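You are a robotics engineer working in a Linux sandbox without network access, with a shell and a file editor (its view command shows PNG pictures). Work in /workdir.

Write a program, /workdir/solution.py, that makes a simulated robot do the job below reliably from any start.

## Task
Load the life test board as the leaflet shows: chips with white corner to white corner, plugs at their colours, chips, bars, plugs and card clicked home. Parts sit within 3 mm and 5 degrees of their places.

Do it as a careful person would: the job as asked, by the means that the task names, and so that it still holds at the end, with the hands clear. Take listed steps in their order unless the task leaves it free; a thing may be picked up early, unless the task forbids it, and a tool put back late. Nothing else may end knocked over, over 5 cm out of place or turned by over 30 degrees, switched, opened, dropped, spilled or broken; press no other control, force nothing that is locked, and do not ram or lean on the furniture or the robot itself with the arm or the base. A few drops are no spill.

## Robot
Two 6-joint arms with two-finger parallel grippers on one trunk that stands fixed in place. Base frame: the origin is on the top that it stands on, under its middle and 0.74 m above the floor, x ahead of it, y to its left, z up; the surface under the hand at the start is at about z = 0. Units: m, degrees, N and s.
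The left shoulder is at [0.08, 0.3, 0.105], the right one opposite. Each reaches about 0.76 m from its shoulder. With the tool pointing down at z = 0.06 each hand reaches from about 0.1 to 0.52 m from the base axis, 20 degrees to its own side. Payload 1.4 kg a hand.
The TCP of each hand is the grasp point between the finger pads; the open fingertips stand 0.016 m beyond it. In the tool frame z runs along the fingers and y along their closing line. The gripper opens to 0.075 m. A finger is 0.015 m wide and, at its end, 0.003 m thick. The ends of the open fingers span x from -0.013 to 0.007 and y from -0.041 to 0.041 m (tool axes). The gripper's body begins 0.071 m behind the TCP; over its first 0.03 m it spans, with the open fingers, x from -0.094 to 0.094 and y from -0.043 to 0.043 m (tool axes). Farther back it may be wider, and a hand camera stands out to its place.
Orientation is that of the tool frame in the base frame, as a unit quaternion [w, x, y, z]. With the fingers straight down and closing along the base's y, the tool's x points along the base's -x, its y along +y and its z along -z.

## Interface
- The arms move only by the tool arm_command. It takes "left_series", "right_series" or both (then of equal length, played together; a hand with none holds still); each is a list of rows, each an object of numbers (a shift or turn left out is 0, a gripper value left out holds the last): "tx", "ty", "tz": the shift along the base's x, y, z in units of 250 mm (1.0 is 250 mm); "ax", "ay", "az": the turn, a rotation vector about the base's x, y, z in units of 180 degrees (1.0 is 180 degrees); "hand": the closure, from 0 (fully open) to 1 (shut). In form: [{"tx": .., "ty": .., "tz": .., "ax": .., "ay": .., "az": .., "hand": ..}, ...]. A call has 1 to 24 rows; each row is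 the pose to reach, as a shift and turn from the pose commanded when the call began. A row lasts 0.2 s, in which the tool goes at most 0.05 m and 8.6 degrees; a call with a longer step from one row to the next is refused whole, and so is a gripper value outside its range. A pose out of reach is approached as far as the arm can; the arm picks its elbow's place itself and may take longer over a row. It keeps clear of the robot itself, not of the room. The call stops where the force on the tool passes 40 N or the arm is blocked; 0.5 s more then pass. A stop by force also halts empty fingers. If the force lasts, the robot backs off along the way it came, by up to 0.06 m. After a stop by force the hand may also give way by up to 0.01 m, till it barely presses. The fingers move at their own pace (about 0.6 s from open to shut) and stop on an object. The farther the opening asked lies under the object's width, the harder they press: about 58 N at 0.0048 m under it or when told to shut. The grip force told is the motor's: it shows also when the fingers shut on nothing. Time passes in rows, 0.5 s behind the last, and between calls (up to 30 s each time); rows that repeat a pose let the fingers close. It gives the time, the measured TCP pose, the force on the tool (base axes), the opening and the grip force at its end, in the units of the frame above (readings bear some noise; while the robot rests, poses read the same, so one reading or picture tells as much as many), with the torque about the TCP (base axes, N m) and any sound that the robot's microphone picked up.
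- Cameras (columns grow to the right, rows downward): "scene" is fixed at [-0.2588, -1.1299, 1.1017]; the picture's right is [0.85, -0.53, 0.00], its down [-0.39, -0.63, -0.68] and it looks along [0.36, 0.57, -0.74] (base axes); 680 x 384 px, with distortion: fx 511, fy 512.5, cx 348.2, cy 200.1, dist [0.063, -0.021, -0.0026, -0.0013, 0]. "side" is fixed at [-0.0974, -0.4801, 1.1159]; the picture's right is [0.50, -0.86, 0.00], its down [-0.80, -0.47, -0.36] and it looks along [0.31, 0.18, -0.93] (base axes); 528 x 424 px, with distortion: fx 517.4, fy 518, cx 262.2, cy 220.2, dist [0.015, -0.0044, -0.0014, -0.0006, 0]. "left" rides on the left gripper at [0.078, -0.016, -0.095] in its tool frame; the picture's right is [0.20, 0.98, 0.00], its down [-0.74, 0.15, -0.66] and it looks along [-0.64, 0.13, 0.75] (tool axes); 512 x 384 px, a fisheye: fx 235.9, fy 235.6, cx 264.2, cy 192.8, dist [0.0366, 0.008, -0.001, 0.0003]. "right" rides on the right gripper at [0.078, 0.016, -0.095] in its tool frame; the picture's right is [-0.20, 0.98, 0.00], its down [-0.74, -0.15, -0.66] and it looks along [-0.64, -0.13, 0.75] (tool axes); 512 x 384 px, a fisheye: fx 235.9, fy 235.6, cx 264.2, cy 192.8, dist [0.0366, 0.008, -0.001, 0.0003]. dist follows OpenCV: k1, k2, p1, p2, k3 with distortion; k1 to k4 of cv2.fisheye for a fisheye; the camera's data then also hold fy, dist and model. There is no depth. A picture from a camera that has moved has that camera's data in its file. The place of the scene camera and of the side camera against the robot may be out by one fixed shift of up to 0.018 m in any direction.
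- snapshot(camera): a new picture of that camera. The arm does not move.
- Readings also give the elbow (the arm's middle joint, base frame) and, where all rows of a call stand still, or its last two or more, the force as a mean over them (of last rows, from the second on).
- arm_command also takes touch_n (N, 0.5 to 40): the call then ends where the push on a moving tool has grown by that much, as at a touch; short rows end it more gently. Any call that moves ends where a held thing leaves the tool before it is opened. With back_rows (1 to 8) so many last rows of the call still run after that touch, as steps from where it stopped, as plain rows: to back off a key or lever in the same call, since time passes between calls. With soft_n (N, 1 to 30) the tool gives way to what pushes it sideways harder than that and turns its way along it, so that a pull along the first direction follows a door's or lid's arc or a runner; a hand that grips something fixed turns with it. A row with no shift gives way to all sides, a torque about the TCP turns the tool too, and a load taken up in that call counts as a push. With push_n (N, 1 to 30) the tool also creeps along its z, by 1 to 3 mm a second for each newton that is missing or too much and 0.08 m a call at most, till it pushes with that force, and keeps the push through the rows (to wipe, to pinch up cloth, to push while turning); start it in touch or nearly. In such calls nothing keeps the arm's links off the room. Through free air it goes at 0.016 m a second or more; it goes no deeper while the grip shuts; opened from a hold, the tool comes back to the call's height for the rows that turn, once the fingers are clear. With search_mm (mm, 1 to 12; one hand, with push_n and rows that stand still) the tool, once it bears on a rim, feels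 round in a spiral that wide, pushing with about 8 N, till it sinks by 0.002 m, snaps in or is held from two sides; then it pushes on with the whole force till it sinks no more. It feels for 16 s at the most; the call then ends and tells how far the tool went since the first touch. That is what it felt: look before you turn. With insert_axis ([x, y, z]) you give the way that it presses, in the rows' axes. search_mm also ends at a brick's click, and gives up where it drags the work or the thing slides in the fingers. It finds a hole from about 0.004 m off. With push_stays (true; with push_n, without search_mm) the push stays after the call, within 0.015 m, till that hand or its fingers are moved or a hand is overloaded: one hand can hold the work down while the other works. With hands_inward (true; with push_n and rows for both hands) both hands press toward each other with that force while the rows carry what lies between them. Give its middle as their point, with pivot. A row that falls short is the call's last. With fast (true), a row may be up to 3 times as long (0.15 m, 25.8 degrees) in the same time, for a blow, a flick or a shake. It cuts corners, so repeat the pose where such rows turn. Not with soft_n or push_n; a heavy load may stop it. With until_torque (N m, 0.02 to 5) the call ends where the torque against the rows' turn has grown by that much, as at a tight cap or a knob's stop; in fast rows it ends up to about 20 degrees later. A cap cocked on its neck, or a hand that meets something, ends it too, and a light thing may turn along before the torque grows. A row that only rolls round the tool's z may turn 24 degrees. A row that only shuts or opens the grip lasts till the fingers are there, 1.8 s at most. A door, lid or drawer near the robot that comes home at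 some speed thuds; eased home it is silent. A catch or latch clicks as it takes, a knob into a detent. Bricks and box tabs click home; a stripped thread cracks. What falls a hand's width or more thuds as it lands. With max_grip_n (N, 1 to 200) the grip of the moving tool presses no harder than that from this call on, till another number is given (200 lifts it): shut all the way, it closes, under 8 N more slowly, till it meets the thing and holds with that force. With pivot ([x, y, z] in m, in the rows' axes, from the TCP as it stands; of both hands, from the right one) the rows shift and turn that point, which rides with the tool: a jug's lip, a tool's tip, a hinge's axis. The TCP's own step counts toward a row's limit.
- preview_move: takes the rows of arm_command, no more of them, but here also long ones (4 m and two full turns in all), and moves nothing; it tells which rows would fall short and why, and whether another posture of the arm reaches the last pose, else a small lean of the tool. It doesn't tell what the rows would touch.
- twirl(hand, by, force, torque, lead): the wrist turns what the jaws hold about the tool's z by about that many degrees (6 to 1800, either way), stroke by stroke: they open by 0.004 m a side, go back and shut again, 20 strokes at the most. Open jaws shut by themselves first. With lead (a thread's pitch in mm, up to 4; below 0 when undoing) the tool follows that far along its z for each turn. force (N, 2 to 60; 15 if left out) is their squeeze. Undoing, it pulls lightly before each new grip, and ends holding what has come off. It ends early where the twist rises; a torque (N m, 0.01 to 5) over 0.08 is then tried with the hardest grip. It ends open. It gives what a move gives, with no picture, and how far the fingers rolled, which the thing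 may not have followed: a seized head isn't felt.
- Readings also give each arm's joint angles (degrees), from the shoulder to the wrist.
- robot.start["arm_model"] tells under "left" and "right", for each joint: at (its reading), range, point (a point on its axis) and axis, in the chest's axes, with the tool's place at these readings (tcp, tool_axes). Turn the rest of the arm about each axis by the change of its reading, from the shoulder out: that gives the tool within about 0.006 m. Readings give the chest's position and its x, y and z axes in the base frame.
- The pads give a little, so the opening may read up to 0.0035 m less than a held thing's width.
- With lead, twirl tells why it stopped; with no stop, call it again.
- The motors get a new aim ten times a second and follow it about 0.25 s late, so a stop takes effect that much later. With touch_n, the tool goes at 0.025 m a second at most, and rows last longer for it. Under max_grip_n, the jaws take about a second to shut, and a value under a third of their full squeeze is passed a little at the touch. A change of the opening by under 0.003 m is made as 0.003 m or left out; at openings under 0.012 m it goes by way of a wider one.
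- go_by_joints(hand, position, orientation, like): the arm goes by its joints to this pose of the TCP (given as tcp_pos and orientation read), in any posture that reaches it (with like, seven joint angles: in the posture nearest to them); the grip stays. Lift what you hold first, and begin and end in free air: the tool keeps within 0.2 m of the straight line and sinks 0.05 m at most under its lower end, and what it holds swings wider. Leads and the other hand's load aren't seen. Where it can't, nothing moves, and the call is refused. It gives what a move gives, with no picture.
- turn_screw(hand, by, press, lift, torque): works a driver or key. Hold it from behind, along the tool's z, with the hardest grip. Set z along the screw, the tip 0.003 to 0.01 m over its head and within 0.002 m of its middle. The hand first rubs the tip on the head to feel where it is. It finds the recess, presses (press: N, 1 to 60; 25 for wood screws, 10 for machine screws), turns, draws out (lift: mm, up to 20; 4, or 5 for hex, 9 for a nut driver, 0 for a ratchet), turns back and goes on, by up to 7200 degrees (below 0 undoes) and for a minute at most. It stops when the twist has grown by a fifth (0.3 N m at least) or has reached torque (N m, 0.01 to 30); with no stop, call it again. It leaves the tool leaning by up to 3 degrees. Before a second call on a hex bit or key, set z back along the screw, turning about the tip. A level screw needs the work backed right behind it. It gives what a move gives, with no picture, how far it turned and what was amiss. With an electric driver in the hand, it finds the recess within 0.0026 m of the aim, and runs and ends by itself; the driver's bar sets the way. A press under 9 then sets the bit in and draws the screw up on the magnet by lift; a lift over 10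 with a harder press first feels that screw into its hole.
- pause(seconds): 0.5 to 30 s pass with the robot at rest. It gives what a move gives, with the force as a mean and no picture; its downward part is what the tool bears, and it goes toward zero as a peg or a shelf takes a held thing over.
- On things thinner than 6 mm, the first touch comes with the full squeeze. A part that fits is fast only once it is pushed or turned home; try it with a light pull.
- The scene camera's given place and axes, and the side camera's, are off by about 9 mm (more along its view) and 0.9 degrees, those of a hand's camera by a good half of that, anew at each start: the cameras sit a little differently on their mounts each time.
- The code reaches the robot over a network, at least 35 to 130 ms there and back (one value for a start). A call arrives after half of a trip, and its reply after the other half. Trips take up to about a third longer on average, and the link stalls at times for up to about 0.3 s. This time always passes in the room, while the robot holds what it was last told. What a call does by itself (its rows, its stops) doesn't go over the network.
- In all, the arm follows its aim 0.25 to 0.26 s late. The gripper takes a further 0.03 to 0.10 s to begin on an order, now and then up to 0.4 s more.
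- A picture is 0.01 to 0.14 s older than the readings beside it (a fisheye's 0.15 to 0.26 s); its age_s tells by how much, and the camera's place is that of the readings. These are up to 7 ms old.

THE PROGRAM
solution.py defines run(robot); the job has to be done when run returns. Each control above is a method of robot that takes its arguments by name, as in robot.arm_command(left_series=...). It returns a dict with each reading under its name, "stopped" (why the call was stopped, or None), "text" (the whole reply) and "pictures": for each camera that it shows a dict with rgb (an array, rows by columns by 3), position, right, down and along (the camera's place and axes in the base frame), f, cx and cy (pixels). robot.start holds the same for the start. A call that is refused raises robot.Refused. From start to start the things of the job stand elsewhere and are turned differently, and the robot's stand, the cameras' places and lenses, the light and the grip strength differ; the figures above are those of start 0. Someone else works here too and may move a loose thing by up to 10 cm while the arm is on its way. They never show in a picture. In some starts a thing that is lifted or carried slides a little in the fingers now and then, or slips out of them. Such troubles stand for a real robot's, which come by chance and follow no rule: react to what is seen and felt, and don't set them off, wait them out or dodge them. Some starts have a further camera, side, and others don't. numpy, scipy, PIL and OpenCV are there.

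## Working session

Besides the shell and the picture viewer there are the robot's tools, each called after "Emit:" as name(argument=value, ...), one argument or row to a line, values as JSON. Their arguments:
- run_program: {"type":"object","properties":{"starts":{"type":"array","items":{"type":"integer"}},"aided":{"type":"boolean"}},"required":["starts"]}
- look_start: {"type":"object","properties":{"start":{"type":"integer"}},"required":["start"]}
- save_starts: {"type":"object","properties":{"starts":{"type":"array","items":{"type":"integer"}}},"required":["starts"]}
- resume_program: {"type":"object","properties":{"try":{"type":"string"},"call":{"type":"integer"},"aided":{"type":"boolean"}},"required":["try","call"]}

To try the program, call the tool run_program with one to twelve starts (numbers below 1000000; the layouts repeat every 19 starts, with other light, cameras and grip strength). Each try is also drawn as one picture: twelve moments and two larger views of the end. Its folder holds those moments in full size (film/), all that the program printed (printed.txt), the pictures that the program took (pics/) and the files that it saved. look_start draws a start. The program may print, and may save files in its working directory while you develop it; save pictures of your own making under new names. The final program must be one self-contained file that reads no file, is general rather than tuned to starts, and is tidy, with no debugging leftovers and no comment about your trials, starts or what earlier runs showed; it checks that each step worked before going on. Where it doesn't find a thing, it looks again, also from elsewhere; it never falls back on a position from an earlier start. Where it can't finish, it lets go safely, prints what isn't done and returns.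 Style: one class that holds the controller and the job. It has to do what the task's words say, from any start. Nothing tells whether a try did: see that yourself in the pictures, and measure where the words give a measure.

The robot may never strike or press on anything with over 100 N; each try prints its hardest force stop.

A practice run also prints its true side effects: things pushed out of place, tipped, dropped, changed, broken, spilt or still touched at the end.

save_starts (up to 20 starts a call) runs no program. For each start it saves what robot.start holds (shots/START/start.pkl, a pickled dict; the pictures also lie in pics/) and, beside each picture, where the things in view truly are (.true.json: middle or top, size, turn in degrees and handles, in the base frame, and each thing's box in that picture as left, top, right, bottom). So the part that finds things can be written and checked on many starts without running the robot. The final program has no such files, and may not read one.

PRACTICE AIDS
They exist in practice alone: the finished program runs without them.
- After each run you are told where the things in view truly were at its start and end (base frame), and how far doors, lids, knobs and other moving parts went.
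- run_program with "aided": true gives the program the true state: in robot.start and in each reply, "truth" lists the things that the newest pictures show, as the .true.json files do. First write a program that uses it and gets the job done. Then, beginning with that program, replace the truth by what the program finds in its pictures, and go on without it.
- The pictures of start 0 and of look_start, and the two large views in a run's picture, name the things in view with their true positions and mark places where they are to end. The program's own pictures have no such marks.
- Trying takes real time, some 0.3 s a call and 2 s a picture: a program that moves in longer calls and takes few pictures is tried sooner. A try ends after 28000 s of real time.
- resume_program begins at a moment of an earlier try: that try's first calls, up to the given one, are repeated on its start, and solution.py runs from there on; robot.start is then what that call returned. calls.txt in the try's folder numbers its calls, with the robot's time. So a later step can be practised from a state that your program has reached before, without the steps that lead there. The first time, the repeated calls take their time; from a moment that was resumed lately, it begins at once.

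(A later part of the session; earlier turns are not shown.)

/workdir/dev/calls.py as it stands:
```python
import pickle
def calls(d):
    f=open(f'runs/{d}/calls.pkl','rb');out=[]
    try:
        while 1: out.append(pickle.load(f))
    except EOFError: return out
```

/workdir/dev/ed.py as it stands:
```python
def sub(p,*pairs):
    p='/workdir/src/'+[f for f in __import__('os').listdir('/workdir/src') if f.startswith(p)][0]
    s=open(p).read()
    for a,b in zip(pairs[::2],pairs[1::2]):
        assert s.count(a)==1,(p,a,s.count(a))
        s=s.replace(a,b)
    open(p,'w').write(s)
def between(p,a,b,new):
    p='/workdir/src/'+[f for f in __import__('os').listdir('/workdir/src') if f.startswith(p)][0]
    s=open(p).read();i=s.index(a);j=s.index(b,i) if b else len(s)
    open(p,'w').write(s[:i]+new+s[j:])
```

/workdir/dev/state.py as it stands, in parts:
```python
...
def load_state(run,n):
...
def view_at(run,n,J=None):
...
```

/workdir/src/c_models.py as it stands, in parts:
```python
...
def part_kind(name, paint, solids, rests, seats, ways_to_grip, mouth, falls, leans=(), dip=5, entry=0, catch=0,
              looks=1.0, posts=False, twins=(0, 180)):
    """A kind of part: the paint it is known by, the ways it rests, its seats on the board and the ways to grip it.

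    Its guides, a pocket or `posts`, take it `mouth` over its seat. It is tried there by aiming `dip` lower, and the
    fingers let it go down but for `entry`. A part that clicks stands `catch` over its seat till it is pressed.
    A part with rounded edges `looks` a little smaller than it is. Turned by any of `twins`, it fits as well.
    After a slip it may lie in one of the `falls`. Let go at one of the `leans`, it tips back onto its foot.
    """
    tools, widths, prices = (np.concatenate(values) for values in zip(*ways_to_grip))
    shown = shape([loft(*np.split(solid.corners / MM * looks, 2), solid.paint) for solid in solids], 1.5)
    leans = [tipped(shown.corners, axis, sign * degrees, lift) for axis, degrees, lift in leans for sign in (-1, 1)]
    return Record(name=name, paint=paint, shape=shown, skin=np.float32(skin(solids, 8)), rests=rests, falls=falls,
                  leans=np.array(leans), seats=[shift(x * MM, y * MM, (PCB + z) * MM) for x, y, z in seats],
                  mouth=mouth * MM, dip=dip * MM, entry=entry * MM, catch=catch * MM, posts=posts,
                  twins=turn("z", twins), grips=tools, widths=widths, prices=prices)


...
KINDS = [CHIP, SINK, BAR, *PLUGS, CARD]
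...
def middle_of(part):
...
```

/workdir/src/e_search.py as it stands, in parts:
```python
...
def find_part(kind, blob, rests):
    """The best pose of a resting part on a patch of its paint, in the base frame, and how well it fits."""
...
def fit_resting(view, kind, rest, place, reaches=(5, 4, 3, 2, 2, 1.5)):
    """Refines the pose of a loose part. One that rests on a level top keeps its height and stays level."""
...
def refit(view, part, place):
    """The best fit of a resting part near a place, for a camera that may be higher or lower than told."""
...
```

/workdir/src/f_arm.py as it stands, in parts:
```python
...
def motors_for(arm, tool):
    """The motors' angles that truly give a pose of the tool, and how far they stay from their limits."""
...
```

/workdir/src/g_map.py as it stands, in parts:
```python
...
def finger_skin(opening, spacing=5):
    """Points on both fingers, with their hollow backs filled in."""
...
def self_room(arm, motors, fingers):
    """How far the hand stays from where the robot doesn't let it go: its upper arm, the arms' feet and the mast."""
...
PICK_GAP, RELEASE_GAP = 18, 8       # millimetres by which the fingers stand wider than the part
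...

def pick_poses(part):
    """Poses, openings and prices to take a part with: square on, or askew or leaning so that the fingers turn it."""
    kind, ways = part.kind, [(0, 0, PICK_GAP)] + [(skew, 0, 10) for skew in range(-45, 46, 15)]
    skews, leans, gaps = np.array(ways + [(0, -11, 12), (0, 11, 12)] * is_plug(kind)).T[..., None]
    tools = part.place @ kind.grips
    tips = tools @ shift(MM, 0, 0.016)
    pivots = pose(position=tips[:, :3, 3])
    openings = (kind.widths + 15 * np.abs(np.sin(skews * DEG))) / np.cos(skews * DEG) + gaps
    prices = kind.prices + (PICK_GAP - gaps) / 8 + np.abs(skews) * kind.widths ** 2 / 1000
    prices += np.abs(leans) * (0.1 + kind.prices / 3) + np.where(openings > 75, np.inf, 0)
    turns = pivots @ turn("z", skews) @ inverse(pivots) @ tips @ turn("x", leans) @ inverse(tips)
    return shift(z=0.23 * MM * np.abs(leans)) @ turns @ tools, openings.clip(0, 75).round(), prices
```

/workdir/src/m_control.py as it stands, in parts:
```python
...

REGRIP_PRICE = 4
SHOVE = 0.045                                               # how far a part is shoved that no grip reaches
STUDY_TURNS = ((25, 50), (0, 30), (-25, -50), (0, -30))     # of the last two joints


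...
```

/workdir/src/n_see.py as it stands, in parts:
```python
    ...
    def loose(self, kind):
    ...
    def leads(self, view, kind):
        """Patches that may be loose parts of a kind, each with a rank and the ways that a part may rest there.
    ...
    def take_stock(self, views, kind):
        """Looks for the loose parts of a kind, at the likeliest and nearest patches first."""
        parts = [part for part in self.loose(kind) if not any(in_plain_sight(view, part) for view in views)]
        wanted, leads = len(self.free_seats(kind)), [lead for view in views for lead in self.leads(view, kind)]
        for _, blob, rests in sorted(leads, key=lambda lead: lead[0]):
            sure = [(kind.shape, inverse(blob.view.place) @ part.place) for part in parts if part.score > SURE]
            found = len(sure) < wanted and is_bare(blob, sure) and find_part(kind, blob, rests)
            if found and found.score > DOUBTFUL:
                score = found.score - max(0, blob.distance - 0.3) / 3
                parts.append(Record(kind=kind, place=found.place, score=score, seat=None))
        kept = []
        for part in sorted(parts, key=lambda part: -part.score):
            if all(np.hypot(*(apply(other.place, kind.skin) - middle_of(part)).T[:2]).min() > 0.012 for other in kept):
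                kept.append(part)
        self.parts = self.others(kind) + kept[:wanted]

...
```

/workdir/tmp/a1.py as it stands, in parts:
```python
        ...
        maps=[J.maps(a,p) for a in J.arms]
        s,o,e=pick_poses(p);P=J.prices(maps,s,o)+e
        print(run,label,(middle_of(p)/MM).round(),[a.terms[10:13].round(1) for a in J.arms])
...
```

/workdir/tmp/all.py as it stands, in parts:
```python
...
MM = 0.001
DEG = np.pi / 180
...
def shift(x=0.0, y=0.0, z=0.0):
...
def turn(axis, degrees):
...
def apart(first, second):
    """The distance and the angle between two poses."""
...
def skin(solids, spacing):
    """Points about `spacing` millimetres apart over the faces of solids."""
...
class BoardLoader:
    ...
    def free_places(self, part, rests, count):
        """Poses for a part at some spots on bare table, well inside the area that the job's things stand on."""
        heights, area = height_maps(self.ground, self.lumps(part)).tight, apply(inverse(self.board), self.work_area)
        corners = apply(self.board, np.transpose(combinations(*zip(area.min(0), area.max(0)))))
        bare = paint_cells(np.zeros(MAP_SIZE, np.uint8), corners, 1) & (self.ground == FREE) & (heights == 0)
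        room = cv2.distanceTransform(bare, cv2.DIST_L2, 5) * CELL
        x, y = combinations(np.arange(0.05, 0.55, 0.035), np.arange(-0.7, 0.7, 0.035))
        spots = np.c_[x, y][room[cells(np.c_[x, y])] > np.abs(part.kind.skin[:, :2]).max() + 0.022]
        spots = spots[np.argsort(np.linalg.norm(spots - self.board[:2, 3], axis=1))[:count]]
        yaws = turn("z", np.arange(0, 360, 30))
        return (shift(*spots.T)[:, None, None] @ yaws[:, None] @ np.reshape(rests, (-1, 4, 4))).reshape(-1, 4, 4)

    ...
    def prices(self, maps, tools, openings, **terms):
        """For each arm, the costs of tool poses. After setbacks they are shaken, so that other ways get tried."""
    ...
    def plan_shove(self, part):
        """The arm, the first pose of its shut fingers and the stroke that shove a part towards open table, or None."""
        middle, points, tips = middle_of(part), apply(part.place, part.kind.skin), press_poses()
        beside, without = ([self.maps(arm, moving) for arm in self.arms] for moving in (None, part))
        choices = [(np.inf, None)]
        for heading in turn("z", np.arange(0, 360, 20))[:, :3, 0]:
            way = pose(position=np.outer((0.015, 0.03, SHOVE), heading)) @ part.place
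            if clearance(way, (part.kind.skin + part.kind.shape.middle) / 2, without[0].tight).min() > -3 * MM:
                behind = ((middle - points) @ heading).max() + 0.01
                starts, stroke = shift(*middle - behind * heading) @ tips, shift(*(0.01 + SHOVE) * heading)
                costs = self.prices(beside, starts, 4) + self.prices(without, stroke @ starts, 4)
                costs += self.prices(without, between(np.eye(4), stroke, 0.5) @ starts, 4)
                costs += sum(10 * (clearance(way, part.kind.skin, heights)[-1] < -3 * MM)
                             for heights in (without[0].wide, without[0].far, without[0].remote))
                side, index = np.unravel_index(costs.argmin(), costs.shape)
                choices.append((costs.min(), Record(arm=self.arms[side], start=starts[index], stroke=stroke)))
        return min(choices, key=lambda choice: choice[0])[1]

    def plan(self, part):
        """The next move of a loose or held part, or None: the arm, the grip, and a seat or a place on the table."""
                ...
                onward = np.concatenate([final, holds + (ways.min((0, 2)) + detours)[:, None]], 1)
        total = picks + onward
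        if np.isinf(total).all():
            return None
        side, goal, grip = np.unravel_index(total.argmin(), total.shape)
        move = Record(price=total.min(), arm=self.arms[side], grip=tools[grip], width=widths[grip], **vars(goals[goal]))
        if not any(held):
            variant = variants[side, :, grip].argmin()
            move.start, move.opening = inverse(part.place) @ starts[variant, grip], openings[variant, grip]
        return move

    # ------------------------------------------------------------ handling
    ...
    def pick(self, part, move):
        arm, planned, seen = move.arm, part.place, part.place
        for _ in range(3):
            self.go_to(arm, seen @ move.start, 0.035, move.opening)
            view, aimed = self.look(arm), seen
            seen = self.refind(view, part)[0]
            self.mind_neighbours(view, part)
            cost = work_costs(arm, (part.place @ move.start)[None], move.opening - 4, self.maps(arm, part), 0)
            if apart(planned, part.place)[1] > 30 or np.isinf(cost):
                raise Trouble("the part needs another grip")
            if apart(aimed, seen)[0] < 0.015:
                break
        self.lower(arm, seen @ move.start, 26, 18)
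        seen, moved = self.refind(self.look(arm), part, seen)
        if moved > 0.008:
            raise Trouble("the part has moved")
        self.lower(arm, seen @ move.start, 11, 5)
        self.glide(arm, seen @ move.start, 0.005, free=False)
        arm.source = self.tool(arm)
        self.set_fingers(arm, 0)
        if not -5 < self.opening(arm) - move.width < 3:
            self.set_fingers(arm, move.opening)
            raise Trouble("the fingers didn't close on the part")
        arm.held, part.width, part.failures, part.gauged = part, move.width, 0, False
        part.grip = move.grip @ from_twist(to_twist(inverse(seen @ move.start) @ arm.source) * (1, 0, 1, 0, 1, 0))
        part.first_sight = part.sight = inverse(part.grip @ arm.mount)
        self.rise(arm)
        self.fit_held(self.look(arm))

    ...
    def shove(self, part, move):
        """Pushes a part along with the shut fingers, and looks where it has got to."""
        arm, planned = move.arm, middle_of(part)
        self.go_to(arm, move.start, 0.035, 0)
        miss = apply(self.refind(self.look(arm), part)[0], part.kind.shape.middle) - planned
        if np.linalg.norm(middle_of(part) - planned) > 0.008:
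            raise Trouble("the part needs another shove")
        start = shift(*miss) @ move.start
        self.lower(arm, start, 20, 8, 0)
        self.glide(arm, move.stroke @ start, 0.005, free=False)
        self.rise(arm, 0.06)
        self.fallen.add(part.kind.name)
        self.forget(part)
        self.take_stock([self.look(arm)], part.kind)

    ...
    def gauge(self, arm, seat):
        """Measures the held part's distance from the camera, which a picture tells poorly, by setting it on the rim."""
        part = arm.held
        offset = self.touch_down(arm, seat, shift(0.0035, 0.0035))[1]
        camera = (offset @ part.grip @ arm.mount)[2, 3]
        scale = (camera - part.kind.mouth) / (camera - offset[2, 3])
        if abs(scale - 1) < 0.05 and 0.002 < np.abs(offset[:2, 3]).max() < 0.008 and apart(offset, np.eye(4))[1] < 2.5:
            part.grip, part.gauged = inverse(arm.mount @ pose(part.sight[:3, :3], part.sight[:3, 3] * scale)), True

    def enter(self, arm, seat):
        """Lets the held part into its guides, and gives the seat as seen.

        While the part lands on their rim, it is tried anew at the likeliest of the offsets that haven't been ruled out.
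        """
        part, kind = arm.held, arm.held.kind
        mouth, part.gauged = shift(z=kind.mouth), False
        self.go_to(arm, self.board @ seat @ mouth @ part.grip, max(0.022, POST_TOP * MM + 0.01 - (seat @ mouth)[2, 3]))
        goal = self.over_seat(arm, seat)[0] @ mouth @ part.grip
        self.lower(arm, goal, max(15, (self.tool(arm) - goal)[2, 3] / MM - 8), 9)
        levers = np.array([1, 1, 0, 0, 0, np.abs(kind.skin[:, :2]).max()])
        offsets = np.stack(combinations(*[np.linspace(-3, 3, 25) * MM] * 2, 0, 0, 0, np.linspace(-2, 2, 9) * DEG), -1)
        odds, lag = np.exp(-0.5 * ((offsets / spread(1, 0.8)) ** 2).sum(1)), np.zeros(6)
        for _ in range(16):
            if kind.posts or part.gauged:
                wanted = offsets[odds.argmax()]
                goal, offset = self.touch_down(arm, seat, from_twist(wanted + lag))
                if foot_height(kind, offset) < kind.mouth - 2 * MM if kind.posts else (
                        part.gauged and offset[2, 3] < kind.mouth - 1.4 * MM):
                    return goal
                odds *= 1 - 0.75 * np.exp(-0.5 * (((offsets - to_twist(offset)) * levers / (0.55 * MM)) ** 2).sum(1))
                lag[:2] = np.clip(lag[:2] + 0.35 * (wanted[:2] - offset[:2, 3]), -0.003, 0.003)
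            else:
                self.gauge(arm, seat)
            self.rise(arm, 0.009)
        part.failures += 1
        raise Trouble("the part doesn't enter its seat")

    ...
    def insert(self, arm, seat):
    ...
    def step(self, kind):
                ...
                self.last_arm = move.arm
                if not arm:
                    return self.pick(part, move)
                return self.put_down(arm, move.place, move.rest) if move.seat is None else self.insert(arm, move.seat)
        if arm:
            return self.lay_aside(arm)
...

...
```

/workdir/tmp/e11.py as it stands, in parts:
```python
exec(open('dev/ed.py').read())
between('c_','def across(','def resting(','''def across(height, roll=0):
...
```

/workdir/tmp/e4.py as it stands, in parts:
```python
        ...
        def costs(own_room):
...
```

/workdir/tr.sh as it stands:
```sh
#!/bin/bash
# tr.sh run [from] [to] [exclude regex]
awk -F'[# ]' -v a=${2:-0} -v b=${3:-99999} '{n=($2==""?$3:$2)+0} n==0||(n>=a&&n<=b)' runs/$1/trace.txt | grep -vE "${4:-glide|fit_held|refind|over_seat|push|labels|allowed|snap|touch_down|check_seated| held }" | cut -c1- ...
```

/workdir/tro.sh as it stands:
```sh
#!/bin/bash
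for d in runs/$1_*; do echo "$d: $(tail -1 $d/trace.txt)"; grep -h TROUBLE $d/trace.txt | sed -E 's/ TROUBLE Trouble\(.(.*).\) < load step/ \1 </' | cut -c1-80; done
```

Emit:
run_program(
  starts=[214,215,219,221,223,227],
)

```text
start 214: the program ran to its end; ended at 1238 s after 903 calls; force stops 0; side effects: none; picture: runs/045_start214/film.png
truly, at the start (base frame, m): heat sink middle [0.049, 0.087, 0.013], turned -150.0 degrees; heat sink middle [0.077, -0.143, 0.013], turned -113.0 degrees; heat sink middle [0.453, 0.211, 0.013], turned 146.0 degrees; ceramic chip middle [0.185, -0.082, 0.017], turned 33.0 degrees; clamp bar middle [0.54, 0.508, 0.006], turned 32.0 degrees; red load plug middle [0.67, 0.279, 0.007], turned -143.0 degrees; ceramic chip middle [0.248, -0.041, 0.017], turned 33.0 degrees; clamp bar middle [0.549, 0.584, 0.006], turned 38.0 degrees; yellow load plug middle [0.581, 0.323, 0.007], turned 118.0 degrees; ceramic chip middle [0.311, 0.0, 0.017], turned 33.0 degrees; clamp bar middle [0.633, 0.58, 0.006], turned 56.0 degrees; white load plug middle [0.664, 0.356, 0.007], turned -149.0 degrees; pattern card middle [0.494, 0.444, 0.032], turned 67.0 degrees; card block middle [0.493, 0.443, 0.007], turned 67.0 degrees; plug carrier middle [0.605, 0.435, 0.005], turned 45.0 degrees; chip stand middle [0.248, -0.041, 0.006], turned 33.0 degrees
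truly, at the end (base frame, m): heat sink middle [0.349, 0.287, 0.045], turned -135.0 degrees; heat sink middle [0.293, 0.23, 0.045], turned 46.0 degrees; heat sink middle [0.406, 0.344, 0.045], turned 45.0 degrees; clamp bar middle [0.349, 0.287, 0.064], turned 45.0 degrees; red load plug middle [0.34, 0.183, 0.032], turned -135.0 degrees; ceramic chip middle [0.349, 0.287, 0.028], turned 45.0 degrees; clamp bar middle [0.293, 0.231, 0.064], turned -135.0 degrees; yellow load plug middle [0.397, 0.239, 0.032], turned 45.0 degrees; ceramic chip middle [0.406, 0.344, 0.028], turned 45.0 degrees; clamp bar middle [0.406, 0.344, 0.064], turned 45.0 degrees; white load plug middle [0.453, 0.296, 0.032], turned 45.0 degrees; pattern card middle [0.444, 0.382, 0.046], turned 45.0 degrees; card block middle [0.491, 0.444, 0.007], turned 67.0 degrees; board leaflet middle [0.221, 0.589, 0.133], turned 24.0 degrees; plug carrier middle [0.605, 0.435, 0.005], turned 45.0 degrees

start 215: the program ran to its end; ended at 1480 s after 1058 calls; force stops 0; side effects: none; picture: runs/045_start215/film.png
truly, at the start (base frame, m): heat sink middle [0.368, 0.386, 0.013], turned -139.0 degrees; heat sink middle [0.314, 0.227, 0.013], turned -84.0 degrees; heat sink middle [0.378, -0.048, 0.013], turned -69.0 degrees; ceramic chip middle [0.177, 0.187, 0.017], turned -118.0 degrees; clamp bar middle [0.39, -0.215, 0.006], turned -99.0 degrees; red load plug middle [0.249, -0.404, 0.007], turned -116.0 degrees; ceramic chip middle [0.141, 0.121, 0.017], turned -118.0 degrees; clamp bar middle [0.412, -0.296, 0.006], turned -36.0 degrees; yellow load plug middle [0.137, -0.11, 0.007], turned -95.0 degrees; ceramic chip middle [0.106, 0.055, 0.017], turned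 -118.0 degrees; clamp bar middle [0.228, -0.5, 0.006], turned 97.0 degrees; white load plug middle [0.085, -0.171, 0.007], turned 29.0 degrees; pattern card middle [0.311, -0.28, 0.032], turned -72.0 degrees; card block middle [0.31, -0.279, 0.007], turned -72.0 degrees; plug carrier middle [0.18, -0.335, 0.005], turned -90.0 degrees; board leaflet middle [0.559, 0.037, 0.133], turned -89.0 degrees
truly, at the end (base frame, m): heat sink middle [0.255, 0.03, 0.045], turned -90.0 degrees; heat sink middle [0.256, -0.05, 0.045], turned -90.0 degrees; heat sink middle [0.256, -0.13, 0.045], turned -90.0 degrees; ceramic chip middle [0.256, -0.13, 0.028], turned -89.0 degrees; clamp bar middle [0.256, -0.13, 0.064], turned -90.0 degrees; red load plug middle [0.19, 0.03, 0.032], turned -90.0 degrees; clamp bar middle [0.256, -0.05, 0.064], turned -90.0 degrees; yellow load plug middle [0.19, -0.05, 0.032], turned 90.0 degrees; clamp bar middle [0.256, 0.03, 0.064], turned 90.0 degrees; white load plug middle [0.189, -0.13, 0.032], turned 90.0 degrees; pattern card middle [0.256, -0.185, 0.046], turned 90.0 degrees

start 219: the program ran to its end; ended at 1084 s after 965 calls; force stops 0; side effects: none; picture: runs/045_start219/film.png
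truly, at the start (base frame, m): heat sink middle [0.102, 0.028, 0.013], turned -7.0 degrees; heat sink middle [0.389, -0.129, 0.013], turned -67.0 degrees; heat sink middle [0.293, 0.095, 0.013], turned 103.0 degrees; ceramic chip middle [0.185, 0.18, 0.017], turned -90.0 degrees; clamp bar middle [0.271, -0.473, 0.006], turned -85.0 degrees; red load plug middle [0.027, -0.485, 0.007], turned -33.0 degrees; ceramic chip middle [0.185, 0.105, 0.017], turned -90.0 degrees; clamp bar middle [0.329, -0.55, 0.006], turned -117.0 degrees; yellow load plug middle [0.139, -0.358, 0.007], turned -36.0 degrees; ceramic chip middle [0.185, 0.03, 0.017], turned -90.0 degrees; clamp bar middle [0.241, -0.651, 0.006], turned -168.0 degrees; white load plug middle [0.107, -0.549, 0.007], turned 111.0 degrees; pattern card middle [0.321, -0.383, 0.032], turned -81.0 degrees; card block middle [0.32, -0.382, 0.007], turned -81.0 degrees; board leaflet middle [0.563, -0.221, 0.133], turned -93.0 degrees; chip stand middle [0.185, 0.105, 0.006], turned -90.0 degrees
truly, at the end (base frame, m): heat sink middle [0.256, -0.28, 0.045], turned -90.0 degrees; heat sink middle [0.255, -0.2, 0.045], turned -90.0 degrees; heat sink middle [0.257, -0.12, 0.045], turned 90.0 degrees; ceramic chip middle [0.256, -0.12, 0.028], turned -90.0 degrees; clamp bar middle [0.256, -0.28, 0.064], turned -90.0 degrees; red load plug middle [0.189, -0.12, 0.032], turned 90.0 degrees; ceramic chip middle [0.256, -0.28, 0.028], turned -90.0 degrees; clamp bar middle [0.256, -0.12, 0.064], turned -90.0 degrees; yellow load plug middle [0.19, -0.2, 0.032], turned 90.0 degrees; ceramic chip middle [0.256, -0.2, 0.028], turned -90.0 degrees; clamp bar middle [0.256, -0.2, 0.064], turned -90.0 degrees; white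 load plug middle [0.189, -0.28, 0.032], turned -90.0 degrees; pattern card middle [0.256, -0.334, 0.047], turned -91.0 degrees; plug carrier middle [0.18, -0.485, 0.005], turned -90.0 degrees

start 221: the program ran to its end; ended at 1011 s after 808 calls; force stops 0; side effects: none; picture: runs/045_start221/film.png
truly, at the start (base frame, m): heat sink middle [0.389, 0.351, 0.013], turned -115.0 degrees; heat sink middle [0.331, 0.156, 0.013], turned 128.0 degrees; heat sink middle [0.367, 0.014, 0.013], turned -8.0 degrees; ceramic chip middle [0.217, 0.297, 0.017], turned -94.0 degrees; clamp bar middle [0.264, -0.304, 0.006], turned -73.0 degrees; red load plug middle [0.373, -0.398, 0.007], turned -171.0 degrees; ceramic chip middle [0.212, 0.222, 0.017], turned -94.0 degrees; clamp bar middle [0.431, -0.294, 0.006], turned -176.0 degrees; yellow load plug middle [0.002, -0.191, 0.007], turned -109.0 degrees; ceramic chip middle [0.208, 0.148, 0.017], turned -94.0 degrees; clamp bar middle [0.231, -0.474, 0.006], turned 164.0 degrees; white load plug middle [0.137, -0.232, 0.007], turned 147.0 degrees; pattern card middle [0.357, -0.227, 0.032], turned -102.0 degrees; card block middle [0.358, -0.226, 0.007], turned -102.0 degrees; chip stand middle [0.212, 0.222, 0.006], turned -94.0 degrees; plug carrier middle [0.18, -0.335, 0.005], turned -90.0 degrees
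truly, at the end (base frame, m): heat sink middle [0.255, -0.049, 0.045], turned -90.0 degrees; heat sink middle [0.255, 0.031, 0.045], turned 90.0 degrees; heat sink middle [0.257, -0.13, 0.045], turned -90.0 degrees; ceramic chip middle [0.256, -0.05, 0.028], turned -90.0 degrees; clamp bar middle [0.256, -0.05, 0.064], turned -90.0 degrees; red load plug middle [0.189, 0.03, 0.032], turned 90.0 degrees; ceramic chip middle [0.256, -0.13, 0.028], turned -90.0 degrees; clamp bar middle [0.256, 0.03, 0.064], turned -90.0 degrees; yellow load plug middle [0.189, -0.05, 0.032], turned -90.0 degrees; ceramic chip middle [0.256, 0.03, 0.028], turned -90.0 degrees; clamp bar middle [0.256, -0.13, 0.064], turned -90.0 degrees; white load plug middle [0.189, -0.13, 0.032], turned -90.0 degrees; pattern card middle [0.256, -0.184, 0.046], turned -90.0 degrees

start 223: the program ran to its end; ended at 1202 s after 888 calls; force stops 0; side effects: none; picture: runs/045_start223/film.png
truly, at the start (base frame, m): heat sink middle [0.442, 0.554, 0.013], turned -95.0 degrees; heat sink middle [-0.031, 0.502, 0.013], turned 80.0 degrees; heat sink middle [0.314, 0.401, 0.013], turned 141.0 degrees; ceramic chip middle [0.19, 0.605, 0.017], turned -96.0 degrees; clamp bar middle [0.315, -0.092, 0.006], turned -108.0 degrees; red load plug middle [-0.059, -0.082, 0.007], turned 26.0 degrees; ceramic chip middle [0.183, 0.53, 0.017], turned -96.0 degrees; clamp bar middle [0.225, -0.163, 0.006], turned 99.0 degrees; yellow load plug middle [0.062, 0.141, 0.007], turned 70.0 degrees; ceramic chip middle [0.175, 0.456, 0.017], turned -96.0 degrees; clamp bar middle [0.193, -0.262, 0.006], turned 95.0 degrees; white load plug middle [0.025, -0.096, 0.007], turned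 -30.0 degrees; pattern card middle [0.3, -0.018, 0.032], turned -123.0 degrees; board leaflet middle [0.508, 0.107, 0.133], turned -83.0 degrees; chip stand middle [0.183, 0.53, 0.006], turned -96.0 degrees; card block middle [0.301, -0.017, 0.007], turned -123.0 degrees
truly, at the end (base frame, m): heat sink middle [0.207, 0.279, 0.045], turned -90.0 degrees; heat sink middle [0.206, 0.199, 0.045], turned -90.0 degrees; heat sink middle [0.206, 0.12, 0.045], turned 90.0 degrees; ceramic chip middle [0.206, 0.28, 0.028], turned -90.0 degrees; clamp bar middle [0.206, 0.28, 0.064], turned -90.0 degrees; red load plug middle [0.139, 0.28, 0.032], turned -90.0 degrees; ceramic chip middle [0.206, 0.12, 0.028], turned -90.0 degrees; clamp bar middle [0.206, 0.2, 0.064], turned -90.0 degrees; yellow load plug middle [0.138, 0.2, 0.032], turned -90.0 degrees; ceramic chip middle [0.206, 0.2, 0.028], turned -90.0 degrees; clamp bar middle [0.206, 0.12, 0.064], turned -90.0 degrees; white load plug middle [0.14, 0.12, 0.032], turned -90.0 degrees; pattern card middle [0.206, 0.066, 0.046], turned -90.0 degrees; chip stand middle [0.183, 0.53, 0.006], turned -96.0 degrees

start 227: the program ran to its end; ended at 1086 s after 860 calls; force stops 0; side effects: none; picture: runs/045_start227/film.png
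truly, at the start (base frame, m): heat sink middle [0.401, 0.046, 0.013], turned -89.0 degrees; heat sink middle [0.352, -0.317, 0.013], turned 13.0 degrees; heat sink middle [0.384, -0.193, 0.013], turned -107.0 degrees; ceramic chip middle [0.161, -0.001, 0.017], turned -98.0 degrees; clamp bar middle [0.288, -0.599, 0.006], turned -62.0 degrees; red load plug middle [0.049, -0.645, 0.007], turned -55.0 degrees; ceramic chip middle [0.15, -0.075, 0.017], turned -98.0 degrees; clamp bar middle [0.277, -0.666, 0.006], turned -84.0 degrees; yellow load plug middle [0.046, -0.424, 0.007], turned -34.0 degrees; ceramic chip middle [0.139, -0.149, 0.017], turned -98.0 degrees; clamp bar middle [0.099, -0.771, 0.006], turned 102.0 degrees; white load plug middle [0.089, -0.529, 0.007], turned -179.0 degrees; pattern card middle [0.343, -0.529, 0.032], turned -73.0 degrees; board leaflet middle [0.559, -0.383, 0.133], turned -93.0 degrees; card block middle [0.342, -0.528, 0.007], turned -73.0 degrees; chip stand middle [0.15, -0.075, 0.006], turned -98.0 degrees
truly, at the end (base frame, m): heat sink middle [0.256, -0.43, 0.045], turned -90.0 degrees; heat sink middle [0.257, -0.35, 0.045], turned 90.0 degrees; heat sink middle [0.256, -0.27, 0.045], turned -90.0 degrees; ceramic chip middle [0.256, -0.43, 0.028], turned -90.0 degrees; clamp bar middle [0.256, -0.27, 0.064], turned 90.0 degrees; red load plug middle [0.189, -0.27, 0.032], turned -89.0 degrees; ceramic chip middle [0.256, -0.35, 0.028], turned -90.0 degrees; clamp bar middle [0.256, -0.35, 0.064], turned -90.0 degrees; yellow load plug middle [0.189, -0.35, 0.032], turned 90.0 degrees; ceramic chip middle [0.256, -0.27, 0.028], turned -90.0 degrees; clamp bar middle [0.256, -0.43, 0.064], turned -90.0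 degrees; pattern card middle [0.256, -0.484, 0.046], turned -90.0 degrees; plug carrier middle [0.18, -0.635, 0.005], turned -90.0 degrees
```

```bash
cd /workdir && sed -i 's/< load step/< attempt step/' tro.sh; ./tro.sh 045; W=200 ./tr.sh 044_start209 280 290 "labels|END"; W=200 ./tr.sh 044_start211 678 688 "labels|END"; grep -n -B3 -A5 "snap, pop" runs/044*/trace.txt | cut -d/ -f3 | cut -c1-130
```

```text
runs/045_start214: END cpu 266 MB 645 missing [0, 0, 0, 0, 0, 0, 0]
#324 the move was stopped < pick rise glide send
#556 the part needs another grip < pick
#605 the fingers didn't close on the part < pick
#610 the part needs another grip < pick
runs/045_start215: END cpu 263 MB 356 missing [0, 0, 0, 0, 0, 0, 0]
#336 the move was stopped < insert enter go_to travel send
#549 a pose is out of reach < pick lower glide send
#553 a pose is out of reach < pick go_to travel send
#570 the fingers didn't close on the part < pick
#580 a pose is out of reach < pick lower glide send
#596 the fingers didn't close on the part < pick
#606 a pose is out of reach < pick lower glide send
#623 the fingers didn't close on the part < pick
#637 the fingers didn't close on the part < pick
#642 a pose is out of reach < pick go_to travel send
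#914 the part isn't where it was < pick refind
runs/045_start219: END cpu 133 MB 384 missing [0, 0, 0, 0, 0, 0, 0]
#624 the part doesn't enter its seat < insert enter
runs/045_start221: END cpu 147 MB 346 missing [0, 0, 0, 0, 0, 0, 0]
#139 a pose is out of reach < pick glide send
runs/045_start223: END cpu 191 MB 382 missing [0, 0, 0, 0, 0, 0, 0]
runs/045_start227: END cpu 194 MB 373 missing [0, 0, 0, 0, 0, 0, 0]
#615 the part isn't where it was < pick refind
#280 t335 glide free off [1.7 0.9 0.8] rot [-0.3 0.2 -0.1] F [-0.1, -0.4, 1.2]
#282 t336 refind moved 0.6 (98,74,0,y66) dz0.3 0.95
#283 t338 glide free off [-0.7 -0. -0.7] rot [-0.1 0. 0.1] F [-1.0, -2.7, 0.9]
#284 t339 glide free off [0.4 -0.1 0.6] rot [-0.1 0.1 -0.1] F [0.1, -0.9, 0.2]
#285 t340 glide touch off [-0.3 0.2 0.9] rot [-0.1 0.1 -0.1] F [0.2, 0.4, 0.8]
 #287 arm_command {'stopped': 'stopped in row 5 (right hand): the held thing left the tool; the commanded pose is now the measured one', 'stopped in row 5 (right hand)': 'the held thing left the tool;
#288 TROUBLE Trouble('the move was stopped') < attempt step pick rise glide send
#289 t345 glide touch off [0.8 1.2 -1.4] rot [-0.1 0. 0.] F [0.1, 1.5, -0.3]
#679 t910 glide touch off [0.9 0.1 -2.7] rot [0. 0.1 -0.2] F [-0.1, 1.4, -1.6]
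#681 t911 fit_held [0.2 1. 2.6 -0.6 0.3 -0.3] w24.9 m0.86
#681 t911 plan red plug (-22,-731,7,y136) price 10.2 right held w26 tilt 49>41 to (85,-525,0,y90) spot
#684 t925 fit_held [0.3 0.6 -0.6 -0. 0.6 0.] w24.9 m0.91
 #685 arm_command {'stopped': 'stopped in row 2 (right hand): the held thing left the tool; the commanded pose is now the measured one', 'stopped in row 2 (right hand)': 'the held thing left the tool;
#686 TROUBLE Trouble('the move was stopped') < attempt step put_down lower glide send
#687 t929 glide touch off [0.9 -0.1 -0.1] rot [-0.2 -0.1 -0.] F [1.1, -0.2, -0.8]
trace.txt-285-#404 t498 fit_held [0.1 -1. 0.6 0.8 -0.9 0.6] w15.1 m0.69
trace.txt-286-#404 t498 over_seat [-0.3 -0.4 0.5 0.3 0.9 0.2] m0.69
trace.txt-287-#405 t500 push 10N off [2. -0.5 -1.4] F [0.2, 0.3, 7.8]
trace.txt:288: #406 arm_command {'heard': 'snap, pop'}
trace.txt-289-#406 t502 push 18N off [3.1 -1. -3.2] F [-2.8, -0.3, 15.0]
trace.txt-290- #407 arm_command {'heard': 'snap'}
trace.txt-291-#407 t504 push 25N off [3.5 -1. -4.] F [-3.4, 1.1, 19.6]
trace.txt-292-#408 t508 push 0N off [0.5 -0.9 -0.3] F [0.5, 0.8, -0.4]
trace.txt-293-#410 t511 glide touch off [-0.1 0.1 -0.6] rot [0. 0. 0.] F [-0.2, 1.0, -2.4]
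```

View /workdir/runs/045_start227/film.png

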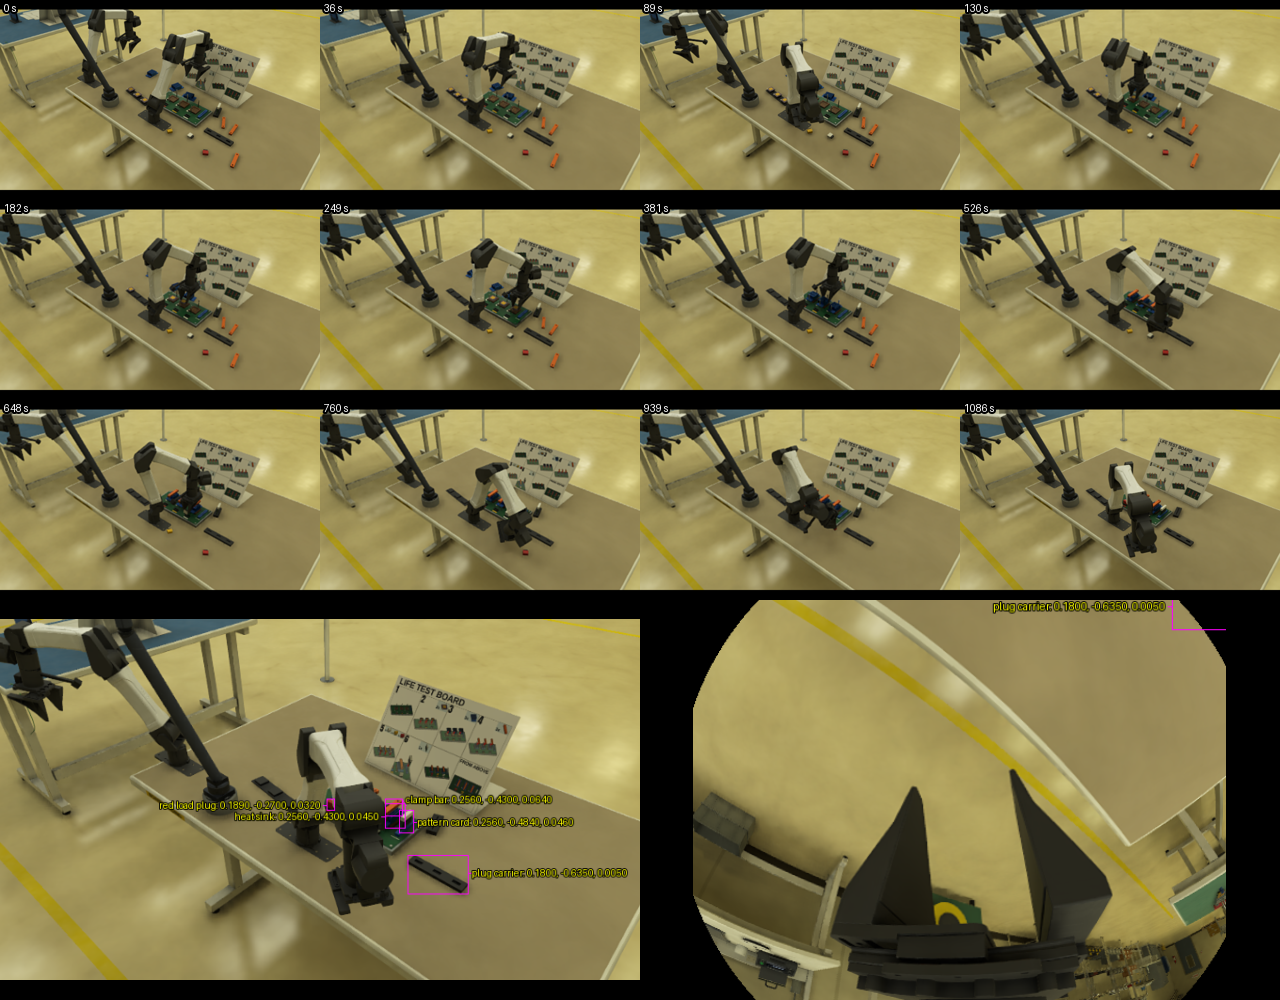

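```bash
cd /workdir && W=135 ./tr.sh 045_start215 535 680 "labels|END|glide|fit_held|over_seat|push|arm_command|REFUSED|refind" | sed -E 's/ t[0-9]+ / /; s/Trouble\(.(.*).\) <.*/\1/; s/ to \(.*//' | head -24; python - <<'EOF'
import sys;sys.path.insert(0,'dev');from calls import calls
import cv2,numpy as np
C=calls('045_start215');print([(n,C[n][2]['right_width'],C[n][2]['left_width']) for n in (569,595,622,636)])
P=lambda C,n:next(c[2]['pictures'][c[1]['camera']]['rgb'][:,:,::-1] for c in C[n:0:-1] if c[0]=='snapshot')
a=[P(C,566),P(C,575)];C=calls('045_start227');a.append(P(C,len(C)-1))
cv2.imwrite('tmp/o.png',np.hstack([x[:300,40:470] for x in a]))
EOF
```

```text
#539 plan white plug (78,-161,7,y30) price 41.2 left skew11 open40 w28 tilt 0>0
#550 plan white plug (78,-161,7,y29) price 48.8 left skew0 open38 w28 tilt 14>14
#553 TROUBLE a pose is out of reach
#554 plan white plug (78,-161,7,y29) price 52.3 right skew30 open51 w28 tilt 21>21
#570 TROUBLE the fingers didn't close on the part
#571 plan white plug (78,-160,7,y29) price 44.8 left skew0 open38 w28 tilt 7>7
#581 plan white plug (75,-161,7,y31) price 56.1 right skew30 open51 w28 tilt 21>21
#596 TROUBLE the fingers didn't close on the part
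#597 plan white plug (76,-160,7,y31) price 51.6 left skew0 open38 w28 tilt 21>21
#607 plan white plug (76,-162,7,y30) price 60.1 right skew45 open62 w26 tilt 21>21
#623 TROUBLE the fingers didn't close on the part
#624 plan white plug (77,-160,7,y31) price 56.5 right skew30 open51 w28 tilt 21>21
#637 TROUBLE the fingers didn't close on the part
#638 plan white plug (79,-161,7,y29) price 56.2 right skew15 open41 w26 tilt 14>14
#642 TROUBLE a pose is out of reach
#642 plan white plug (79,-161,7,y29) price 55.5 right skew11 open40 w28 tilt 0>0
#656 plan white plug (79,-160,7,y29) price 26.6 right held w28 tilt 1>1
#666 plan white plug (339,-369,7,y-30) price 24.3 right skew0 open44 w26 tilt 49>41
#680 plan white plug (339,-370,7,y-29) price 14.8 right held w26 tilt 49>41
[(569, 0.0334, 0.04), (595, 0.0338, 0.04), (622, 0.0338, 0.04), (636, 0.0336, 0.04)]
```

View /workdir/tmp/o.png

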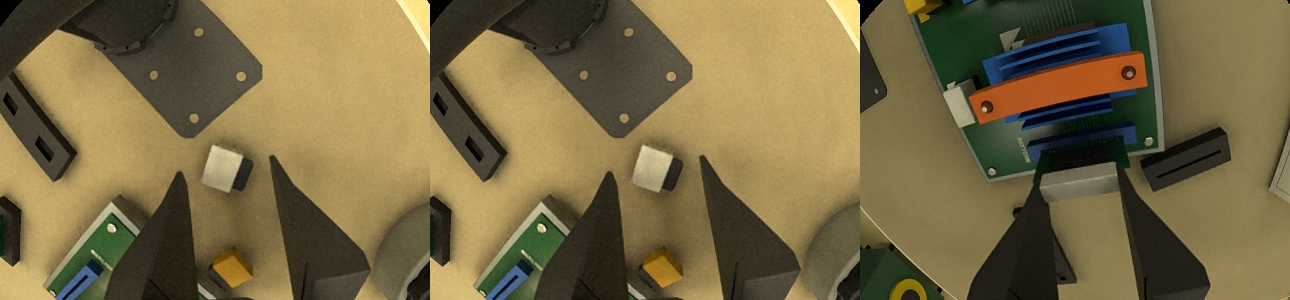

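```bash
cd /workdir && cat > tmp/e1.py <<'EOF'
exec(open('dev/ed.py').read())
sub('g_','def pick_poses(part):','def pick_poses(kind, place):','    kind, ways = part.kind, [(0, 0, PICK_GAP)]','    ways = [(0, 0, PICK_GAP)]','tools = part.place @ kind.grips','tools = place @ kind.grips')
sub('m_','''REGRIP_PRICE = 4
SHOVE = 0.045                                               # how far a part is shoved that no grip reaches
''','''REGRIP_PRICE = 4
AWKWARD = 15                                                # the price of a pick that may well fail
SHOVE = 0.045                                               # how far a part is shoved that no good grip reaches
''')
sub('n_','score=score, seat=None))','score=score, seat=None, failures=0))')
sub('o_','pick_poses(part)','pick_poses(kind, part.place)',
'''                side, index = np.unravel_index(costs.argmin(), costs.shape)
''','''                picks, openings, extras = pick_poses(part.kind, way[-1])
                costs += (self.prices(without, picks, openings) + extras).min(initial=2 * AWKWARD)
                side, index = np.unravel_index(costs.argmin(), costs.shape)
''','''openings[variant, grip]
''','''openings[variant, grip]
            move.awkward = variants[side, variant, grip] > AWKWARD
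''')
sub('p_','''        arm, planned, seen = move.arm, part.place, part.place
''','''        arm, planned, seen = move.arm, part.place, part.place
        part.failures += 1
''','''        arm, planned = move.arm, middle_of(part)
''','''        arm, planned, part.failures = move.arm, middle_of(part), 0
''','''                if not arm:
                    return self.pick(part, move)
''','''                if not arm:
                    shove = move.awkward and part.failures > 1 and self.plan_shove(part)
                    return self.shove(part, shove) if shove else self.pick(part, move)
''')
EOF
python tmp/e1.py; sed -i 's/pick_poses(p)/pick_poses(p.kind,p.place)/' tmp/why.py tmp/a1.py; cat > tmp/a5.py <<'EOF'
exec(open('pre.py').read()); exec(open('dev/state.py').read())
for a in sys.argv[1:]:
    run,n,ki=a.split(':');J=load_state(run,int(n));p=J.loose(KINDS[int(ki)])[0];t=time.time();m=J.plan(p);print(a,m and m.awkward,(middle_of(p)/MM).round(),J.setbacks)
    for _ in range(3):
        t=time.time();s=J.plan_shove(p)
        if s: q=motors_for(s.arm,s.start)[0];print('  ',s.arm.side,(s.stroke[:2,3]/MM).round(),q.round(),'own',(self_room(s.arm,q[None],finger_skin(4))/MM).round(),round(time.time()-t,1))
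EOF
python tmp/a5.py 045_start215:554:3; python kk.py 045_start214:520:700 | cut -c1-400;python kk.py 045_start219:500:700 | cut -c1-300;  W=110 ./tr.sh 045_start219 540 625 "labels|END|glide|fit_held|over_seat|refind" | sed -E 's/ t[0-9]+ touch_down//' | head -20
```

```text
045_start215:554:3 True [  84. -173.    7.] 2
   right [-42.  35.] [ 67. -14. 141.  64. 106.  55.] own [6.] 6.3
   right [-42.  35.] [ 67. -14. 141.  64. 106.  55.] own [6.] 6.0
   right [-42.  35.] [ 67. -14. 141.  64. 106.  55.] own [6.] 6.1
045_start214 >S OK #551cl(536,509,0,y33) regrip #557cl(506,483,0,y74) >S OK #592wh(673,373,7,y-35) noclose #606wh(673,361,7,y-63) regrip #611wh(701,363,7,y-55) >T #636wh(505,175,0,y150) >S OK #682ye(568,316,7,y118) >T
045_start219 noenter >T #636wh(120,-490,0,y30) >S
#544 white pl RIM [3.4 1.9 -1.3 -0.1 2.9 0.]
#554 white pl RIM [1.5 2.7 -1.4 -0.3 2.7 -0.2]
#562 white pl RIM [2.2 3.2 -1.1 -0.1 2.9 0.1]
#570 white pl RIM [2.2 3.1 -0.9 -0.2 2.9 -0.]
#579 white pl RIM [2.7 3.4 -1.1 -0.3 2.6 -0.4]
#588 white pl RIM [2.8 2.9 -0.6 -0. 3. -0.2]
#597 white pl RIM [2.5 3.2 -0.5 0.2 3.2 -0.1]
#607 white pl RIM [1.8 4. -1. 0.3 2.8 0.3]
#615 white pl RIM [1.6 3.5 -0.9 -0.4 3.5 0.2]
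#623 white pl RIM [1.2 2.9 -1. -0.1 3.2 -0.3]
#624 TROUBLE Trouble("the part doesn't enter its seat") < attempt step insert enter
#625 t681 plan white plug (84,-491,0,y91) price 8.6 right held w14 tilt 5>5 to (120,-490,0,y30) spot
```

```bash
cd /workdir && cat > tmp/e1.py <<'EOF'
exec(open('dev/ed.py').read())
sub('c_','''                  twins=turn("z", twins), grips=tools, widths=widths, prices=prices)''','''                  twins=turn("z", twins), radius=np.abs(shown.corners[:, :2]).max(), grips=tools, widths=widths,
                  prices=prices)''')
sub('o_','np.abs(part.kind.skin[:, :2]).max() + 0.022','part.kind.radius + 0.022')
sub('p_','np.abs(kind.skin[:, :2]).max()])','kind.radius])',
'''        if abs(scale - 1) < 0.05 and 0.002 < np.abs(offset[:2, 3]).max() < 0.008 and apart(offset, np.eye(4))[1] < 2.5:
''','''        square = apart(offset, np.eye(4))[1] * DEG * part.kind.radius < 1.3 * MM
        if square and abs(scale - 1) < 0.05 and 0.002 < np.abs(offset[:2, 3]).max() < 0.008:
''')
EOF
python tmp/e1.py; for r in runs/0[34]*; do s=${r##*start}; if [ $((s % 19)) -eq 5 ] && [ -f $r/trace.txt ]; then echo $r $(grep -A40 -m1 -E "plan white" $r/trace.txt | grep -E "plan white|refind" | head -3 | sed -E 's/ t[0-9]+ / /; s/ to \(.*//; s/refind moved|plan white plug//'); fi; done; cat tmp/near.py | head -5; python - <<'EOF'
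import sys;sys.path.insert(0,'dev');from calls import calls
import cv2,numpy as np
C=calls('045_start214');N=[n for n in range(593,625) if C[n][0]=='snapshot'][:4];print(N)
cv2.imwrite('tmp/o.png',np.hstack([cv2.resize(C[n][2]['pictures'][C[n][1]['camera']]['rgb'][70:200,200:330,::-1],None,fx=2,fy=2) for n in N]))
EOF
```

```text
runs/030_start100 #670 (673,344,7,y-147) price 24.1 left skew11 open38 w26 tilt 49>41 #674 4.2 (672,343,4,y-150) dz-3.2 0.67 #678 3.7 (674,341,3,y-148) dz-4.0 0.70
runs/036_start157 #659 (676,367,7,y-48) price 16.9 left skew0 open44 w26 tilt 49>41 #663 13.3 (672,357,9,y-59) dz2.2 0.67 #667 5.7 (673,359,6,y-63) dz-0.6 0.74
runs/039_start195 #840 (672,343,7,y-149) price 25.8 left skew11 open38 w26 tilt 49>41 #844 4.6 (670,346,5,y-148) dz-2.2 0.81 #848 0.8 (670,346,5,y-148) dz-2.2 0.81
runs/045_start214 #592 (673,373,7,y-35) price 17.9 left skew0 open44 w26 tilt 49>41 #596 9.2 (674,366,8,y-54) dz0.6 0.56 #600 6.2 (673,361,7,y-63) dz0.3 0.67
"""near.py run:from:to:x:y[:count] crops of the nearest hand views of a spot"""
exec(open('pre.py').read()); exec(open('dev/state.py').read())
rows=[]
for a in sys.argv[1:]:
    run,lo,hi,x,y,*c=a.split(':');C=_C.get(run) or calls(run);_C.clear();_C[run]=C;J=load_state(run,int(hi));P=np.array([int(x),int(y),12])*MM;found=[]
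[596, 600, 610, 614]
```

View /workdir/tmp/o.png

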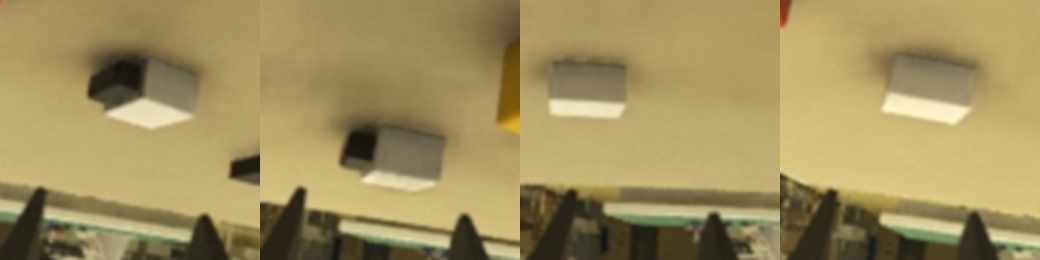

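```bash
cd /workdir && cat > tmp/a6.py <<'EOF'
exec(open('pre.py').read()); exec(open('dev/state.py').read())
def show(f): return f"({f.place[0,3]/MM:.0f},{f.place[1,3]/MM:.0f},y{np.arctan2(f.place[1,0],f.place[0,0])/DEG:.0f},up{f.place[2,2]:.0f}) s{f.score:.2f} e{f.evidence:.2f} m{f.matched:.2f}"
for run,n in (('045_start214',596),('045_start214',600),('036_start157',663),('036_start157',667)):
    J,arm,v=view_at(run,n);J.fallen=set();k=KINDS[3];p=J.loose(k)[0]
    print(run,n,'kept',show(fit_resting(v,k,p.place,p.place)),show(refit(v,p,p.place)))
    right=Record(kind=k,place=shift(.672,.345)@turn('z',-149)@k.rests[0]);print('   true',show(refit(v,right,right.place)))
    for _,b,rests in J.leads(v,k):
        d=np.linalg.norm(b.spot-middle_of(p))
        if d<.2: f=find_part(k,b,rests);print('   blob',round(d/MM),f and show(f))
EOF
python tmp/a6.py
```

```text
045_start214 596 kept (673,369,y-46,up0) s0.49 e0.59 m0.40 (674,366,y-54,up0) s0.53 e0.58 m0.48
   true (671,347,y-149,up0) s0.72 e0.69 m0.74
   blob 164 None
   blob 15 (675,367,y-54,up0) s0.52 e0.58 m0.45
045_start214 600 kept (666,371,y-43,up0) s0.51 e0.57 m0.45 (668,366,y-47,up0) s0.56 e0.59 m0.53
   true (669,345,y-149,up0) s0.69 e0.61 m0.78
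   blob 132 (796,307,y-83,up0) s0.32 e0.12 m0.52
   blob 34 None
036_start157 663 kept (672,357,y-59,up0) s0.61 e0.60 m0.62 (669,370,y-37,up0) s0.49 e0.59 m0.39
   true (670,342,y-149,up0) s0.70 e0.66 m0.75
   blob 152 None
   blob 12 (677,361,y-64,up0) s0.63 e0.58 m0.67
036_start157 667 kept (673,360,y-62,up0) s0.64 e0.55 m0.73 (668,368,y-55,up0) s0.57 e0.53 m0.60
   true (670,343,y-149,up0) s0.70 e0.56 m0.84
   blob 112 None
   blob 34 None
   blob 186 None
   blob 167 (613,430,y60,up1) s0.16 e0.18 m0.26
```

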